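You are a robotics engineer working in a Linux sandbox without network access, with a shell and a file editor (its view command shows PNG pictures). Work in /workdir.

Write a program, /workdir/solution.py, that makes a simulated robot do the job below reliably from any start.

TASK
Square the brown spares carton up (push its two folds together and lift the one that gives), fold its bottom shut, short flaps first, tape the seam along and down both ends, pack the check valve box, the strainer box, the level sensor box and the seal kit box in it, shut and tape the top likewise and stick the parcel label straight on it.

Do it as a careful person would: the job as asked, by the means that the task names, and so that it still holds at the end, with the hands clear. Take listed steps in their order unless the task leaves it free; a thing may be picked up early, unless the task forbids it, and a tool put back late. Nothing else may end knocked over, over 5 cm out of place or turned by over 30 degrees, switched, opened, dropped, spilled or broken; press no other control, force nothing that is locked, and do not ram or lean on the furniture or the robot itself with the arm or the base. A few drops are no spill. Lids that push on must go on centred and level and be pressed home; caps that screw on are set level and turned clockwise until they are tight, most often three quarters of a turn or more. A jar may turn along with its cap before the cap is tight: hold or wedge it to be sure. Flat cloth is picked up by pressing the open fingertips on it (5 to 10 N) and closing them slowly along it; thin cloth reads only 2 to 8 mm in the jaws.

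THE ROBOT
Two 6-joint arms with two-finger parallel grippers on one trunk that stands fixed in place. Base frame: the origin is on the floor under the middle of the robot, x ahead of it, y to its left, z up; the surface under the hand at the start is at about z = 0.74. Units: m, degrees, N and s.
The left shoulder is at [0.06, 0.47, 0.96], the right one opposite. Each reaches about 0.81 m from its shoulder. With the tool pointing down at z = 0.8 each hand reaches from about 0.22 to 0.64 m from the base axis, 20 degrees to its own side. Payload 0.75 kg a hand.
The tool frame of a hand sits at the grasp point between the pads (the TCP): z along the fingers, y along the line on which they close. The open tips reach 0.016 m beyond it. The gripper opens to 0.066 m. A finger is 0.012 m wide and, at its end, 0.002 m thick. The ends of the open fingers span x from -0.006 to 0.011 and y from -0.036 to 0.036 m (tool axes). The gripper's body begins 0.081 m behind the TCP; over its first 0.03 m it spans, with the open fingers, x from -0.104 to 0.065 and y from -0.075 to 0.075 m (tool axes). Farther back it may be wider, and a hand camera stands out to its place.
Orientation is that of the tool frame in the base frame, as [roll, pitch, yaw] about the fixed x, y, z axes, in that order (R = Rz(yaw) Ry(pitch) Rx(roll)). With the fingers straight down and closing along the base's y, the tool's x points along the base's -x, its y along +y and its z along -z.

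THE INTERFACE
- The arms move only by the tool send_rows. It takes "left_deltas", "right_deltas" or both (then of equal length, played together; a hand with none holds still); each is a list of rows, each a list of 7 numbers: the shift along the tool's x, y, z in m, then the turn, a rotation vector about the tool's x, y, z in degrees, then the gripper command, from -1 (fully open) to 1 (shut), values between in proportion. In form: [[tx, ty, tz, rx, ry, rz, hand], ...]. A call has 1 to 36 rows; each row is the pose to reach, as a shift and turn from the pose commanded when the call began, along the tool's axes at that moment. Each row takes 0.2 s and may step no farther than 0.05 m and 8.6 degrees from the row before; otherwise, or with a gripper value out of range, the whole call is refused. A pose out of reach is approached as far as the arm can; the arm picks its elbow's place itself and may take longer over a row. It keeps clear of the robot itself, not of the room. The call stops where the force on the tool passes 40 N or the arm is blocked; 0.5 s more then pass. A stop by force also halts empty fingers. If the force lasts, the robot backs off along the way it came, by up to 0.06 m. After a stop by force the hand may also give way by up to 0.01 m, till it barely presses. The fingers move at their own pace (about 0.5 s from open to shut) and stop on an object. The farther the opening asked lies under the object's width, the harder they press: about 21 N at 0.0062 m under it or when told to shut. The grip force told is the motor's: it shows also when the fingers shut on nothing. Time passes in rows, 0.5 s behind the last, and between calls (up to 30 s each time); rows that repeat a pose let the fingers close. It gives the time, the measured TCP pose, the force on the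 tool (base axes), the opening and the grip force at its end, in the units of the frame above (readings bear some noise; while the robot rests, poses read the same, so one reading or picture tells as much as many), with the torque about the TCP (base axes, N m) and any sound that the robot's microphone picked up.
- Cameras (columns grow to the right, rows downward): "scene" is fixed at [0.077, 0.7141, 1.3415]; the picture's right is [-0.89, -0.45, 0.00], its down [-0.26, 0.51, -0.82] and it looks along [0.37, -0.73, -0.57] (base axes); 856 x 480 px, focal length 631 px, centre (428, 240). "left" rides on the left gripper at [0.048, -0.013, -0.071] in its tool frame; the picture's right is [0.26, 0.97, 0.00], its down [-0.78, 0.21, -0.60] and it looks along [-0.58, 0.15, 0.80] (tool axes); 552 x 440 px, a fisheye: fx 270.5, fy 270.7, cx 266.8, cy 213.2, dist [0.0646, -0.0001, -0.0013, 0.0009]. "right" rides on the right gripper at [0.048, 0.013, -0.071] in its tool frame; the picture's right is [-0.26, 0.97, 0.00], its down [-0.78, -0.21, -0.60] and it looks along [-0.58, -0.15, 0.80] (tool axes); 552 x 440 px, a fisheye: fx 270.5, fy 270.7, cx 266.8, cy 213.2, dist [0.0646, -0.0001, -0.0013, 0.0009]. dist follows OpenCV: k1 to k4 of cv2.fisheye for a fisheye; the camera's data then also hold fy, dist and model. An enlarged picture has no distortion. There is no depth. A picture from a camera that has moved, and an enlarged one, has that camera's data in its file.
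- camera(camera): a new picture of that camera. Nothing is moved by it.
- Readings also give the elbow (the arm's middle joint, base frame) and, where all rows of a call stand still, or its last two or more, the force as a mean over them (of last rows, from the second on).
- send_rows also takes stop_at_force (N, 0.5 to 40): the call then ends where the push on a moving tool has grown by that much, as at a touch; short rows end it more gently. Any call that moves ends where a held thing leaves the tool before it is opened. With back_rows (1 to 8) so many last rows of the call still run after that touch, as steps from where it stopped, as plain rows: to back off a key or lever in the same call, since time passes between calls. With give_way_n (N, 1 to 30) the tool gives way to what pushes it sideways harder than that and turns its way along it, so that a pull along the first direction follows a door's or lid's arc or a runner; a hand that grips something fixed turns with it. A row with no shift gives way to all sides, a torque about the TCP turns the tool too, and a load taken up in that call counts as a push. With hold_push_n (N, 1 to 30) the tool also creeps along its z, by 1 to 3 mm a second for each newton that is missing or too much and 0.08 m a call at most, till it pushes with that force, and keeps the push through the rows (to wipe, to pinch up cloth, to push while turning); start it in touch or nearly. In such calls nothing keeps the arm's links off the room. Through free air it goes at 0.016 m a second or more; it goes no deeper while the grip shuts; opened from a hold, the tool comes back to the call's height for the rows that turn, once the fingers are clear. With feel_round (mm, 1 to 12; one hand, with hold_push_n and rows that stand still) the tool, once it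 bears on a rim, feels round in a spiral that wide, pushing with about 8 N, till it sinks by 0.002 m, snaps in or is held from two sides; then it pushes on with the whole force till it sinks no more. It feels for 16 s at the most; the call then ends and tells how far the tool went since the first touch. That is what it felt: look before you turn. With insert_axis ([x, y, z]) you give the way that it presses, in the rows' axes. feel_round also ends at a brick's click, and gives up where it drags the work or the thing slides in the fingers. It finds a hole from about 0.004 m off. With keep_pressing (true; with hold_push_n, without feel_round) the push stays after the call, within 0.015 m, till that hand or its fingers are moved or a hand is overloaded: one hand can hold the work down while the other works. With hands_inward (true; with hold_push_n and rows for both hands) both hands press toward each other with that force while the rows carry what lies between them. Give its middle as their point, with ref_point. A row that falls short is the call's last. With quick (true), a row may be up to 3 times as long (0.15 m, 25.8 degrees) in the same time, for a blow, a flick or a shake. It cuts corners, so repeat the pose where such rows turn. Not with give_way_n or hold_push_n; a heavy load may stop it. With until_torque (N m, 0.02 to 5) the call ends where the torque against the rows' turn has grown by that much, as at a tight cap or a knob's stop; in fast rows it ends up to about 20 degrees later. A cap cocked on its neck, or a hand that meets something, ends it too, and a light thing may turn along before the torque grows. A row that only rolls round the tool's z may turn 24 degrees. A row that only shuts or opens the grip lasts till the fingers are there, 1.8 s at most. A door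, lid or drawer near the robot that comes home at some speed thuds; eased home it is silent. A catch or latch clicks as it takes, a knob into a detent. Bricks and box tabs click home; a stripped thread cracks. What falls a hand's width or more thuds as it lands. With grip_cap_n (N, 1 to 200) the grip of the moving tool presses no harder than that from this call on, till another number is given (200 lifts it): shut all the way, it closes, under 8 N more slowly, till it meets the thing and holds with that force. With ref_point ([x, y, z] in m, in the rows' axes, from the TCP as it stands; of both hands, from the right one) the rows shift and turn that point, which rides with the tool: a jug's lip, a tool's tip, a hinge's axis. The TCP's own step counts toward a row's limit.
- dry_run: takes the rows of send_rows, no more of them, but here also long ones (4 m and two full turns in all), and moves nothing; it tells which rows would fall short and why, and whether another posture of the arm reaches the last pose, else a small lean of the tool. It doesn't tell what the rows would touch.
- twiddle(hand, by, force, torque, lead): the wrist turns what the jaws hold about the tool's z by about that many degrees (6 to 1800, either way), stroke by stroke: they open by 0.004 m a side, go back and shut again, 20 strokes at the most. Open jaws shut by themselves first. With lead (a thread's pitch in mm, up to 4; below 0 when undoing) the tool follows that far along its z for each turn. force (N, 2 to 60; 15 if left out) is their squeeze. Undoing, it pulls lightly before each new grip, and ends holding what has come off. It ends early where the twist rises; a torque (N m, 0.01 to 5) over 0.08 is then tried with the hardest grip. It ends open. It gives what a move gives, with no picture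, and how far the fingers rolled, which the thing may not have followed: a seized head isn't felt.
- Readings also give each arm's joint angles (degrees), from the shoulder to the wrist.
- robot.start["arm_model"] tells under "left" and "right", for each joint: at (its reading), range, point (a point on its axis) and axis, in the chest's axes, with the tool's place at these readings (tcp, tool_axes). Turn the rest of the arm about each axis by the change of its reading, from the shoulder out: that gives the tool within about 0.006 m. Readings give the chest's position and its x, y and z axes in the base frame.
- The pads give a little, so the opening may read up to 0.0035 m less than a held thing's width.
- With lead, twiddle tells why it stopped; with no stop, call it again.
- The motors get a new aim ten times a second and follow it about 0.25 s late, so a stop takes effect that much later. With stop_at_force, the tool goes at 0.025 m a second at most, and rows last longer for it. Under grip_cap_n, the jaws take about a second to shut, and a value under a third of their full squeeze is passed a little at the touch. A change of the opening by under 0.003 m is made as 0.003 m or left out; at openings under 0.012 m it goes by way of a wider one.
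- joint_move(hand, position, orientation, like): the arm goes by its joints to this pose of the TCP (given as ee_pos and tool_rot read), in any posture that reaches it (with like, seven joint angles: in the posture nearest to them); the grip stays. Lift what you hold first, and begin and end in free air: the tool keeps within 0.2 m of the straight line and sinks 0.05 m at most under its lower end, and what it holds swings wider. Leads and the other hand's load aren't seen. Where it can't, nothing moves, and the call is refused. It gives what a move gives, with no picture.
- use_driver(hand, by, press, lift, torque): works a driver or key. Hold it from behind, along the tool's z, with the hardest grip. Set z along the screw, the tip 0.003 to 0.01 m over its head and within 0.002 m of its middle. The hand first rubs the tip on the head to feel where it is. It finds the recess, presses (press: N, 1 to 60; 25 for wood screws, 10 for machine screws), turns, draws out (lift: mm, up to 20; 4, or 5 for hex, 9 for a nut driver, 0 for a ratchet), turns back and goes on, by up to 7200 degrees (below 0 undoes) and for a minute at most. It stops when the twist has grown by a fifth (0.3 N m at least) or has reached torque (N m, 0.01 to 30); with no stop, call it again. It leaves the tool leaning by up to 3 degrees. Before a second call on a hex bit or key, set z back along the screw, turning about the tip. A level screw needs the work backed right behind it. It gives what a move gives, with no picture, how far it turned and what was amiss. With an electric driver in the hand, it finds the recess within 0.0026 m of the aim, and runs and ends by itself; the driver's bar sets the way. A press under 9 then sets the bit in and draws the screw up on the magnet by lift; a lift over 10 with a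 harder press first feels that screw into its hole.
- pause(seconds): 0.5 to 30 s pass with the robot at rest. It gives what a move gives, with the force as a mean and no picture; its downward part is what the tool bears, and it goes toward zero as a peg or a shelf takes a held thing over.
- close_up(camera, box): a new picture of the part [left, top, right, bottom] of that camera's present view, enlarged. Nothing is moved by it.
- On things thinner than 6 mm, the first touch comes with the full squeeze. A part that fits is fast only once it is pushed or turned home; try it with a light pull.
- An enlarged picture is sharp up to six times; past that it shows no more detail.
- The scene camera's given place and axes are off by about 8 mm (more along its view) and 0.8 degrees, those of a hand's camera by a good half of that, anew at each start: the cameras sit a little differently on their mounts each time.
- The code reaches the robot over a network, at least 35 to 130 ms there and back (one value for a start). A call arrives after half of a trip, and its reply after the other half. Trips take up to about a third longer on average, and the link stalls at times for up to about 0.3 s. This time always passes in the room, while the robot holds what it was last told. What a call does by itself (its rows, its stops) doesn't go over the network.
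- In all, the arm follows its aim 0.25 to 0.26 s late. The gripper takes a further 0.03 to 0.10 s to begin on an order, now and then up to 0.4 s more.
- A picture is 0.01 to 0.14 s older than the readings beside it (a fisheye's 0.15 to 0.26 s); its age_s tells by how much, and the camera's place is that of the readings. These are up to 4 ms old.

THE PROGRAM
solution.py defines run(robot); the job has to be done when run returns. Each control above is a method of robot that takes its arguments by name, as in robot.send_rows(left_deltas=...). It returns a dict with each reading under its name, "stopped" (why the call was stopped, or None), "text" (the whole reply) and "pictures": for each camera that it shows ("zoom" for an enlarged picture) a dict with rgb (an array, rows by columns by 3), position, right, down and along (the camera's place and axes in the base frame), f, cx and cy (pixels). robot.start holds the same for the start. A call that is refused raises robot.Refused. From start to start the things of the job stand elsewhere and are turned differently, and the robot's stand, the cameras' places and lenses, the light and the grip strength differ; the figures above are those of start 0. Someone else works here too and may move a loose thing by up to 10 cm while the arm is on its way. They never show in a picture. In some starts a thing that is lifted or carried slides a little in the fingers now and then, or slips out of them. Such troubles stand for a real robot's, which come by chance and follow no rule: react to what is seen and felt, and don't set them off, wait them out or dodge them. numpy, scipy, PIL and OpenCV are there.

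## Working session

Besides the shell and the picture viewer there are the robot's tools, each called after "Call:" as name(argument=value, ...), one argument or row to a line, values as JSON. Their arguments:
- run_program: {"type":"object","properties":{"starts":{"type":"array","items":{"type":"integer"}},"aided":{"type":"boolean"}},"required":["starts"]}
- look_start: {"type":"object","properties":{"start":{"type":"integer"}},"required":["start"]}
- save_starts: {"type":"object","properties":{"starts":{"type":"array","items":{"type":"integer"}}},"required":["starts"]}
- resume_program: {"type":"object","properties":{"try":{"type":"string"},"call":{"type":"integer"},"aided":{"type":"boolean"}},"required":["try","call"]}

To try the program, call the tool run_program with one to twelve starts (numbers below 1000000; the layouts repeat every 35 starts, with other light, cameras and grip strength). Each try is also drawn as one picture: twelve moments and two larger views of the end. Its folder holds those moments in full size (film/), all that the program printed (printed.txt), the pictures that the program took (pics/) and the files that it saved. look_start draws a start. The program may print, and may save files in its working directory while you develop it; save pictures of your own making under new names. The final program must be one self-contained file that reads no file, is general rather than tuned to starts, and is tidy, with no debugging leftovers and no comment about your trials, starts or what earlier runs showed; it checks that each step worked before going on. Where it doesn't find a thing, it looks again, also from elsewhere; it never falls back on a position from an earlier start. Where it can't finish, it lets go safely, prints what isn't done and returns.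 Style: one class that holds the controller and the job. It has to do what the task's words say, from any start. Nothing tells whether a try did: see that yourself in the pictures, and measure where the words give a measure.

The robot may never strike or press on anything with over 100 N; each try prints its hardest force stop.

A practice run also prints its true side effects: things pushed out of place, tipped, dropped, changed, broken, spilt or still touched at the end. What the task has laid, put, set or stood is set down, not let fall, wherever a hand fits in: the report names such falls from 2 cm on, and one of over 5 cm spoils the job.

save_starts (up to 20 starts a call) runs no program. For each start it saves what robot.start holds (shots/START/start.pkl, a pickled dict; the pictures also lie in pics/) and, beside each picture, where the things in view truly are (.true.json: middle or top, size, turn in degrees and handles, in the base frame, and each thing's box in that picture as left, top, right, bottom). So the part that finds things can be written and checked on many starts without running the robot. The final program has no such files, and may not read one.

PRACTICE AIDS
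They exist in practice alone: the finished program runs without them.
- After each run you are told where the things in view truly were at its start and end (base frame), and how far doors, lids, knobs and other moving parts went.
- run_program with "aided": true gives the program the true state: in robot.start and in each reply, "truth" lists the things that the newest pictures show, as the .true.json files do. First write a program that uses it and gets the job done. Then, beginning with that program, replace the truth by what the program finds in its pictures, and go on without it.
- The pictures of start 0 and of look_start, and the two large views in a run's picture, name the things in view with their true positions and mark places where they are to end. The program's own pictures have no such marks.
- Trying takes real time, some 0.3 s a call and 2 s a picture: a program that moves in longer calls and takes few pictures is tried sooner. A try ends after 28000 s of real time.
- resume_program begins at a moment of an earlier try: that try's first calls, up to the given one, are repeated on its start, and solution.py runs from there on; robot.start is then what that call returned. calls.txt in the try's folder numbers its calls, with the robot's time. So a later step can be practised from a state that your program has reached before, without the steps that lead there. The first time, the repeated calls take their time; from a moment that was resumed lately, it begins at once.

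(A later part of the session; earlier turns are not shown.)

View /workdir/tmp/m.png

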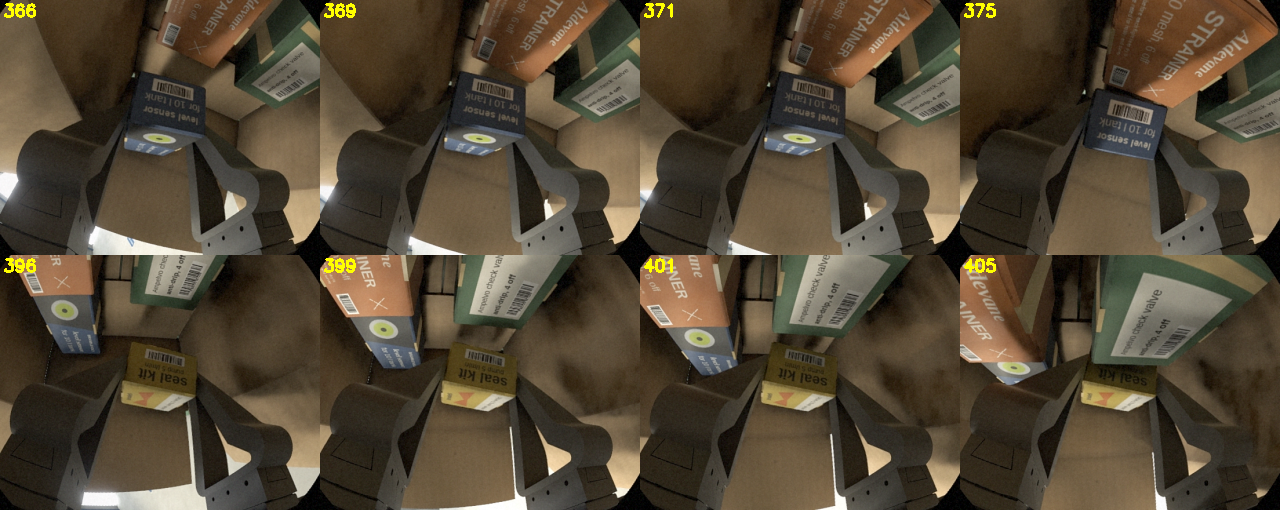

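```bash
cd /workdir && wc -l src/*.py && cat src/00_geom.py
```

```text
   322 src/00_geom.py
   353 src/10_vision.py
   361 src/20_motion.py
    66 src/30_look.py
   154 src/35_find.py
    76 src/45_plan.py
   297 src/50_carton.py
   174 src/55_boxes.py
   220 src/60_tape.py
    69 src/65_label.py
   145 src/70_job.py
     4 src/99_run.py
  2241 total
"""Erects, tapes, packs and labels a carton with two soft arms."""
from contextlib import suppress
from functools import lru_cache, partial
from itertools import groupby

import cv2
import numpy as np
from scipy.ndimage import gaussian_filter1d
from scipy.spatial.distance import cdist
from scipy.spatial.transform import Rotation

TABLE = 0.74
PLATE = 0.84
UP = np.array([0.0, 0.0, 1.0])
SIDE = {"left": 1, "right": -1}
SHOULDER = {hand: np.array([0.06, 0.47 * s, 0.96]) for hand, s in SIDE.items()}
OWN_END = {"left": 0, "right": 180}
OTHER = {"left": "right", "right": "left"}
LOW = np.array([-125.0, -104, 2, -175, -105, -175])
HIGH = np.array([135.0, 70, 153, 175, 126, 175])
GIVE = np.array([0.6, 0.21, 0.25, 0.6, 0.5, 0.6])
PARKED = np.array([-5.0, -25, 95, 0, 90, 0])
JAW = 0.066
TIP = 0.016

# What calibration finds for an arm, and how far off that may be: joint offsets (degrees), the joints' flex
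# under weight (degrees per N m), and the camera's shift (mm) and turn (degrees) on its mount.
ERRORS = np.array([0, 0, 0, 0, 0, 0, 0, 0.03, 0, 0.1, 0.2, 0, 0, 0, 0, 0, 0, 0])
LEEWAY = np.array([1.2, 0.8, 0.8, 2.5, 2, 2.5, 0.01, 0.08, 0.1, 0.3, 0.4, 0.1, 3, 3, 5, 0.5, 0.5, 0.5])

# The carton. Its frame lies on the table under its middle, x along the seam toward the left hand.
LONG, WIDE, WALL, FLAP = 0.22, 0.15, 0.096, 0.075
END, HALF_TUBE = 0.113, 0.1235
SHUT = {"bottom": 0.174, "top": 0.1}
AXLE = (0.025, 0.125)

# The tape gun as it lies: x along the handle toward the roller, z up.
ROLLER, ROLLER_RADIUS = np.array([0.1415, -0.0505, 0]), 0.012
GUN_HEIGHT, GUN_MASS = 0.029, 0.45
GUN_OUTLINE = np.array([(x, y, z) for z in (-0.027, 0.025) for x, y in (
    (-0.154, -0.017), (-0.016, 0.01), (0, 0.047), (0.037, 0.063), (0.09, 0.03), (0.154, -0.05), (0.135, -0.063))])

# The boxes in packing order, and where each goes in the carton.
BOXES = {"check valve": (0.07, 0.045, 0.035), "strainer": (0.06, 0.04, 0.04),
         "level sensor": (0.08, 0.04, 0.03), "seal kit": (0.055, 0.045, 0.028)}
SLOTS = {"check valve": (0.007, -0.029), "strainer": (0.012, 0.031),
         "level sensor": (-0.065, 0.032), "seal kit": (-0.066, -0.03)}
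LABEL, LABEL_HEIGHT, LABEL_SPOT = (0.076, 0.114), 0.075, (0.004, -0.024)
TRIES = 6


class Trouble(Exception):
    """A step could not be done."""


# ---------------------------------------------------------------- geometry

def vec(*values):
    return np.array(values, float)


def unit(v):
    v = np.asarray(v, float)
    return v / np.linalg.norm(v, axis=-1, keepdims=True)


def sin(degrees):
    return np.sin(np.radians(degrees))


def cos(degrees):
    return np.cos(np.radians(degrees))


def heading(v):
    return np.degrees(np.arctan2(v[1], v[0]))


def wrap(degrees, period=360):
    return (degrees + period / 2) % period - period / 2


def rx(degrees):
    c, s = cos(degrees), sin(degrees)
    return np.array([[1, 0, 0], [0, c, -s], [0, s, c]])


def ry(degrees):
    c, s = cos(degrees), sin(degrees)
    return np.array([[c, 0, s], [0, 1, 0], [-s, 0, c]])


def rz(degrees):
    c, s = cos(degrees), sin(degrees)
    return np.array([[c, -s, 0], [s, c, 0], [0, 0, 1]])


def turn(rotvec):
    return cv2.Rodrigues(np.radians(np.asarray(rotvec, float)))[0]


def turn_of(matrix):
    return Rotation.from_matrix(matrix[:3, :3]).as_rotvec(degrees=True)


def pose(position=(0, 0, 0), matrix=None):
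    frame = np.eye(4)
    frame[:3, 3] = position
    if matrix is not None:
        frame[:3, :3] = matrix
    return frame


def inv(frame):
    return pose(-frame[:3, :3].T @ frame[:3, 3], frame[:3, :3].T)


def carry(frame, points):
    return np.asarray(points, float) @ frame[:3, :3].T + frame[:3, 3]


def shifted(frame, by):
    return pose(frame[:3, 3] + np.asarray(by, float), frame[:3, :3])


def blend(a, b, share):
    return pose(a[:3, 3] + (b[:3, 3] - a[:3, 3]) * share,
                a[:3, :3] @ turn(turn_of(inv(a) @ b) * share))


def aim(z, x=None, y=None):
    """Axes with the given z, and with x or y as near to the given one as can be."""
    z = unit(z)
    x = unit(np.cross(y, z)) if x is None else unit(x - z * (np.asarray(x) @ z))
    return np.column_stack([x, np.cross(z, x), z])


def tool_at(place, matrix, point=(0, 0, 0)):
    """The tool pose that brings a point of the tool to a place."""
    return pose(np.asarray(place, float) - matrix @ np.asarray(point, float), matrix)


def on_table(x, y, yaw, height=0.0):
    return pose((x, y, TABLE + height), rz(yaw))


def yaw_of(frame):
    return heading(frame[:3, 0])


def place_of(frame):
    return *frame[:2, 3], yaw_of(frame)


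def apart(a, b):
    """How far a thing's rim has moved between two of its frames."""
    return np.linalg.norm(a[:2, 3] - b[:2, 3]) + abs(wrap(yaw_of(a) - yaw_of(b))) / 1000


def block(frame, low, high):
    """An obstacle that spans from low to high in a frame."""
    low, high = np.asarray(low, float), np.asarray(high, float)
    return inv(frame @ pose((low + high) / 2)), (high - low) / 2


def distances(blocks, points):
    """How far each point lies outside each block (below 0: inside)."""
    frames, halves = np.array([b[0] for b in blocks]), np.array([b[1] for b in blocks])
    out = np.abs(points @ frames[:, :3, :3].transpose(0, 2, 1) + frames[:, None, :3, 3]) - halves[:, None]
    return np.linalg.norm(np.maximum(out, 0), axis=2) + np.minimum(out.max(2), 0)


def outline(first, last, half, z=0.02):
    """Points round a rectangle that runs from first to last along x."""
    xs, ys = [np.linspace(a, b, 2 + int((b - a) / 0.025)) for a, b in ((first, last), (-half, half))]
    return np.array([(x, y, z) for x in xs for y in (-half, half)] + [(x, y, z) for x in (first, last) for y in ys])


def leaning(tilt, toward, camera="across"):
    """Tool axes that point down and lean back toward a heading, with the hand's camera across, under or over."""
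    back = vec(cos(toward), sin(toward), 0)
    front = {"across": np.cross(UP, back), "under": back - UP, "over": UP - back}[camera]
    return aim(-back * sin(tilt) - UP * cos(tilt), front)


def spread(ways, step, twist):
    """Closely spaced poses along ways of equal length, the same number for each."""
    poses = [[] for _ in ways]
    for leg in range(len(ways[0]) - 1):
        moves = [inv(way[leg]) @ way[leg + 1] for way in ways]
        count = max(max(np.linalg.norm(m[:3, 3]) / step, np.linalg.norm(turn_of(m)) / twist) for m in moves)
        count = max(1, int(np.ceil(count - 1e-6)))
        for way, some in zip(ways, poses):
            some += [blend(way[leg], way[leg + 1], (i + 1) / count) for i in range(count)]
    return poses


def nudge(values):
    """A small pose from a shift in mm and a turn in degrees."""
    return pose(np.asarray(values[:3]) / 1000, turn(values[3:6]))


ROLLS = (pose(), pose(matrix=rz(180)))
CORNERS = np.array([(x, y, z) for x in (-1, 1) for y in (-1, 1) for z in (-1, 1)])


# -------------------------------------------------------------- kinematics

def links(hand, q):
    """Tool pose, joint axes and joint places at the joint angles q."""
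    s = SIDE[hand]
    waist = rz(-s * q[0])
    upper = waist @ ry(q[1])
    fore = upper @ ry(q[2])
    rolled = fore @ rz(-s * q[3])
    bent = rolled @ ry(q[4])
    shoulder = SHOULDER[hand]
    elbow = shoulder + upper @ vec(0.06, 0, 0.3)
    wrist = elbow + 0.3 * fore[:, 2]
    tool = pose(wrist + 0.2 * bent[:, 2], bent @ rz(-s * q[5]))
    axes = [-s * UP, waist[:, 1], waist[:, 1], -s * fore[:, 2], rolled[:, 1], -s * bent[:, 2]]
    return tool, np.array(axes), np.array([shoulder, shoulder, elbow, wrist, wrist, wrist])


def forward(hand, q):
    return links(hand, q)[0]


def stretch(hand, tool):
    """How far the wrist is from the shoulder."""
    return np.linalg.norm(tool[:3, 3] - 0.2 * tool[:3, 2] - SHOULDER[hand])


def inverse(hand, tool, near=None, margin=3.0):
    """Joint angles for a tool pose (the wrist posture nearest to near), or None."""
    s = SIDE[hand]
    w = tool[:3, 3] - 0.2 * tool[:3, 2] - SHOULDER[hand]
    out, far, upper = np.hypot(w[0], w[1]), np.linalg.norm(w), np.hypot(0.06, 0.3)
    if not 0.1 < far < 0.602:
        return None
    lean = np.degrees(np.arctan2(out, w[2]) - np.arccos((far ** 2 + upper ** 2 - 0.09) / (2 * far * upper)))
    q1, q2 = -s * heading(w), lean - heading((0.3, 0.06))
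    q3 = heading((w[2] - upper * cos(lean), out - upper * sin(lean))) % 360 - q2
    m = (rz(-s * q1) @ ry(q2 + q3)).T @ tool[:3, :3]
    q4, q6 = -s * heading(m[:2, 2]), -s * heading((-m[2, 0], m[2, 1]))
    q5 = np.degrees(np.arccos(np.clip(m[2, 2], -1, 1)))
    both = [vec(q1, q2, q3, wrap(q4), q5, wrap(q6)), vec(q1, q2, q3, wrap(q4 + 180), -q5, wrap(q6 + 180))]
    if near is None:
        q = min(both, key=lambda q: abs(q[3]))
    else:
        q = min(both, key=lambda q: np.abs(q - near)[3:5].sum())
    return q if (q > LOW + margin).all() and (q < HIGH - margin).all() else None


def trace(hand, q, poses):
    """The joint path from q through closely spaced poses, or None."""
    path = [q]
    for tool in poses:
        path.append(inverse(hand, tool, path[-1], 1.5))
        if path[-1] is None or np.abs(path[-1] - path[-2]).max() > 60:
            return None
    return path[1:]


def postures(hand, way):
    """The joint paths along a way, one for each wrist posture that can follow it."""
    q = inverse(hand, way[0], None, -360)
    if q is None:
        return []
    paths = []
    for first in (q, vec(*q[:3], wrap(q[3] + 180), -q[4], wrap(q[5] + 180))):
        path = trace(hand, first, way[:1] + spread([way], 0.03, 10)[0])
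        if path and np.abs(path)[:, 4].min() < 12:
            path = trace(hand, first, way[:1] + spread([way], 0.006, 2)[0])
        paths += [np.array(path)] if path else []
    return paths


def strain(path):
    """How near a joint path comes to limits, to a straight elbow or to a straight wrist (0: not near)."""
    limit = np.minimum(path - LOW, HIGH - path).min()
    elbow, wrist = path[:, 2].min(), np.abs(path[:, 4]).min()
    return sum(max(0, lack) ** 2 for lack in ((12 - limit) / 6, (60 - elbow) / 12, (20 - wrist) / 10, (9 - wrist) / 2))


def weight_torques(hand, q, load=None):
    """Torque of the arm's own weight, and of a load (mass, place in the tool), on each joint."""
    tool, axes, places = links(hand, q)
    shoulder, elbow, wrist = places[1:4]
    masses = [(1, 0.80, shoulder + 0.65 * (elbow - shoulder)), (2, 0.32, elbow + 0.35 * (wrist - elbow)),
              (3, 0.41, elbow + 0.85 * (wrist - elbow)), (4, 0.12, carry(tool, (0, 0, -0.15))),
              (5, 0.55, carry(tool, (-0.015, 0, -0.1)))]
    if load is not None:
        masses.append((5, load[0], carry(tool, load[1])))
    torques = np.zeros(6)
    for last, mass, place in masses:
        lever = place - places[:last + 1]
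        torques[:last + 1] += 9.81 * mass * (axes[:last + 1, 1] * lever[:, 0] - axes[:last + 1, 0] * lever[:, 1])
    return torques


def push_torques(hand, q, force, point=(0, 0, 0)):
    """The joint torques with which a point of the tool exerts a force."""
    tool, axes, places = links(hand, q)
    return (axes * np.cross(carry(tool, point) - places, force)).sum(1)


@lru_cache(maxsize=None)
def hand_points(opening=JAW):
    """Outermost points of the gripper in the tool frame."""
    points = []
    for s in (-1, 1):
        points += [(x, s * (opening / 2 + 0.002), 0.016) for x in (-0.006, 0.008)]
        points += [(x, s * (opening / 2 + y), -0.058) for x in (-0.031, 0.028) for y in (0.006, 0.028)]
        points += [(x, s * (opening / 2 + y), -0.02) for x in (-0.018, 0.018) for y in (0.003, 0.014)]
        points += [(x, s * y, z) for x in (-0.025, 0.025) for y, z in ((0.075, -0.078), (0.075, -0.105), (0.045, -0.078))]
        points += [(x, s * 0.025, z) for x in (0.04, 0.072) for z in (-0.066, -0.095)]
        points += [(x, s * 0.022, z) for x in (-0.115, -0.06) for z in (-0.088, -0.135)]
        points += [(x, s * 0.035, z) for x in (-0.035, 0.035) for z in (-0.15, -0.22)]
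    return np.array(points)
```

```bash
cd /workdir && cat src/55_boxes.py
```

```text
    # ---- boxes

    def size(self, name):
        """Length, width and height of a box as it lies."""
        frame, half, _ = built(self.forms[name])[0]
        return 2 * np.abs(frame[:3, :3] @ half)

    def footprint(self, name):
        length, width, _ = self.size(name)
        return outline(-length / 2, length / 2, width / 2, 0)

    def may_have_toppled(self, name):
        toppled = partial(box_shape, name, True) if name in BOXES else upturned_gun_shape
        self.forms[name] = MODELS[name][:1]
        self.mishaps[name] = [self.forms[name], (toppled,)]

    def choose_grip(self, name, tilts, along=0.0, leans=(0,)):
        """The easiest grip across a box's width, as (cost, tool pose in the box's frame); the first tilt is best."""
        _, width, height = self.size(name)
        choices = [(roll, tilt, lean) for roll in ROLLS for tilt in tilts for lean in leans]
        grips = [roll @ pose((along, 0, height - 0.005), rx(lean) @ leaning(tilt, 0, "under"))
                 for roll, tilt, lean in choices]
        ways = [descent(self.things[name] @ grip) for grip in grips]
        costs = [abs(tilt - tilts[0]) / 15 + abs(lean) / 6 for _, tilt, lean in choices]
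        cost, which, _ = self.easiest("left", ways, costs, (name,), width + 0.02)
        return cost, None if which is None else grips[which]

    def take_box(self, name, choose):
        """Picks a box up with the grip that choose() gives."""

        def approach():
            held = choose()[1]
            if held is None:
                raise Trouble(f"the {name} box is out of reach")
            self.approach("left", descent(self.things[name] @ held), gap=self.size(name)[1] + 0.02, without=(name,))
            return held

        held = self.close_in(name, ["left"], approach)
        grip, width = self.things[name] @ held, self.size(name)[1]
        self.glide(left=[shifted(grip, UP * rise) for rise in (0.06, 0.035)])
        self.settle("left")
        self.confirm(name, "left")
        self.glide(left=grip, step=0.008)
        self.settle("left")
        if self.lag("left") < 0.009:
            self.jaws(left=0)
        if abs(self.opening("left") - width + 0.002) > 0.005:
            self.may_have_toppled(name)
            raise Trouble(f"the fingers missed the {name} box")
        self.hold("left", name, held, self.footprint(name))
        self.back_off("left", UP * 0.06)

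    def release_box(self, name, room, within):
        """Opens the jaws a little wider than the box, once it is felt to be still held and near its place."""
        width = self.size(name)[1]
        if self.opening("left") < width / 2 or self.lag("left") > within:
            raise Trouble(f"the {name} box did not get to its place")
        self.jaws(left=width + room)
        self.unload("left")

    def put_box(self):
        """Puts the held box on a free spot, turned so that it is easy to pack from there."""
        name, held = self.holding["left"], self.held["left"]
        spot = self.free_spot(name)
        spots = [spot @ pose(matrix=rz(angle)) @ roll for angle in (0, 15, -15) for roll in ROLLS]
        spot = spots[self.approach("left", *[[shifted(spot @ held, UP * 0.07), spot @ held] for spot in spots], without=())]
        self.glide(left=shifted(spot @ held, UP * 0.025))
        self.settle("left")
        self.glide(left=shifted(spot @ held, UP * 0.001), step=0.005)
        self.release_box(name, 0.018, within=0.04)
        self.note(name, spot)
        self.may_have_toppled(name)
        self.back_off("left", UP * 0.07)

    def drag_box(self, name, choose):
        """Drags a box under a fingertip of either hand, to a place where choose() finds an easier grip."""
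        start, height, others = self.things[name], self.size(name)[2], self.obstacles((name, "table"))
        toward, ring = {hand: heading(SHOULDER[hand] - start[:3, 3]) for hand in SIDE}, carry(start, self.footprint(name))
        stations = [(0.07, 0.3), (0,), (0, 0.5), (0, 1), (0.06, 1)]
        styles = [{"tilt": tilt, "swing": swing} for swing in (0, -25, 25) for tilt in (45, 58, 33)]

        def finger(pull, hand, rise, share=0.0, tilt=55, swing=0):
            box = self.things[name]
            spot = carry(box, (0.012 * np.sign(box[:3, 0] @ pull), 0, height))
            return tool_at(spot + UP * rise + pull * share, leaning(tilt, toward[hand] + swing), (0, 0, TIP))

        def drawback(pull):
            way = np.vstack([ring + pull * share for share in np.linspace(0.3, 1, 5)])
            blocked = max(0, 0.015 - distances(others, way).min(), 0.02 - self.inside(way)) / 0.002
            if blocked > 6:
                return 100 + blocked
            self.things[name] = shifted(start, pull)
            grip = min(choose()[0], 20 + np.linalg.norm(self.things[name][:3, 3] - SHOULDER["left"]) / 0.03)
            self.things[name] = start
            return blocked + grip + np.linalg.norm(pull) / 0.08

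        def effort(pull, hand):
            ways = [[finger(pull, hand, *station, **style) @ roll for station in stations]
                    for style in styles for roll in ROLLS]
            return 2 * self.easiest(hand, ways, without=(name,), gap=0)[0] - SIDE[hand]

        pulls = [rz(toward["left"] + swing)[:, 0] * far for swing in range(-80, 81, 20) for far in (0.06, 0.11, 0.16)]
        costs = [drawback(pull) for pull in pulls]
        options = [(costs[i] + effort(pulls[i], hand), pulls[i], hand) for i in np.argsort(costs)[:9] for hand in SIDE]
        _, pull, hand = min(options, key=lambda option: option[0])
        drag = self.line_up(name, partial(finger, pull), stations, {hand: 0}, styles)
        self.both(drag, [(0.015,)], [hand])
        self.settle(hand)
        self.both(drag, [(0,)], [hand], step=0.003, pushes={hand: -UP * 4})
        self.both(drag, [(0, 1)], [hand], step=0.005)
        self.back_off(hand, UP * 0.06)
        self.note(name, shifted(self.things[name], pull))
        self.park("right")

    def move_box(self, name):
        choose = partial(self.choose_grip, name, (15, 0, 28, 40, 50), leans=(0, 12, -12))
        for _ in range(3):
            if choose()[0] > 9:
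                self.drag_box(name, choose)
                self.inspect(name, "left")
        self.take_box(name, choose)
        self.put_box()

    def in_the_way(self, name):
        return distances(self.work_area(), carry(self.things[name], self.footprint(name))).min() < 0

    def clear_boxes(self):
        """Moves the boxes that lie where the carton is worked on, or that could not be packed from where they lie."""
        for name in sorted(BOXES, key=lambda name: np.linalg.norm(self.things[name][:3, 3] - SHOULDER["left"])):
            if self.in_the_way(name) or self.packing_grip(name)[0] > 4:
                self.move_box(name)

    @staticmethod
    def packing_style(name):
        """The hand's tilt and its place along the box, so that it fits between the short flaps."""
        return (31, 0.018) if SLOTS[name][0] < 0 else (15, -0.007)

    def packing_grip(self, name):
        tilt, along = self.packing_style(name)
        return self.choose_grip(name, (tilt, tilt - 9, tilt + 9), along)

    def pack(self, name):
        if self.tries:
            self.inspect(name, "left")
        if self.packing_grip(name)[0] > 6:
            self.move_box(name)
        self.inspect("carton", "left")
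        self.take_box(name, partial(self.packing_grip, name))
        (tilt, along), (x, y) = self.packing_style(name), SLOTS[name]
        grip = pose((along, 0, self.size(name)[2] - 0.005), leaning(tilt, 0, "under"))

        def slot(rise, share=1.0):
            high = max(0, rise - 0.11) / 0.08
            axes = ry(16 * high) @ rx(11 * np.sign(y) * (1 - high))
            return self.carton @ pose((x * (1 - 0.25 * high), y * share, 0.033 + rise), axes) @ pose((0, 0, -0.017)) @ grip

        self.approach("left", [slot(0.19), slot(0.11), slot(0)])
        self.glide(left=slot(0.11))
        self.settle("left")
        self.glide(left=slot(0.04), step=0.01)
        self.settle("left")
        self.glide(left=slot(0), step=0.005)
        self.release_box(name, 0.007, within=0.015)
        del self.things[name]
        self.glide(left=[slot(0.04, 0.85), slot(0.11, 0.7), slot(0.19, 0.6)], step=0.012)

    def in_carton(self, name, views):
        """Whether pictures show a fair patch of a box's colour inside the carton."""
        length, width, height = BOXES[name]
        cells = carry(self.carton, grid((-0.105, -0.07), (0.105, 0.07), 0.004) + UP * (height + 0.005))
        colour = COLOUR[box_shape(name)[0][2]]
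        shown = np.any([likeness(tints_at(view, project(view, cells[None]))[0], colour) > 0.7 for view in views], 0)
        return shown.sum() * 0.004 ** 2 > 0.25 * length * width
```

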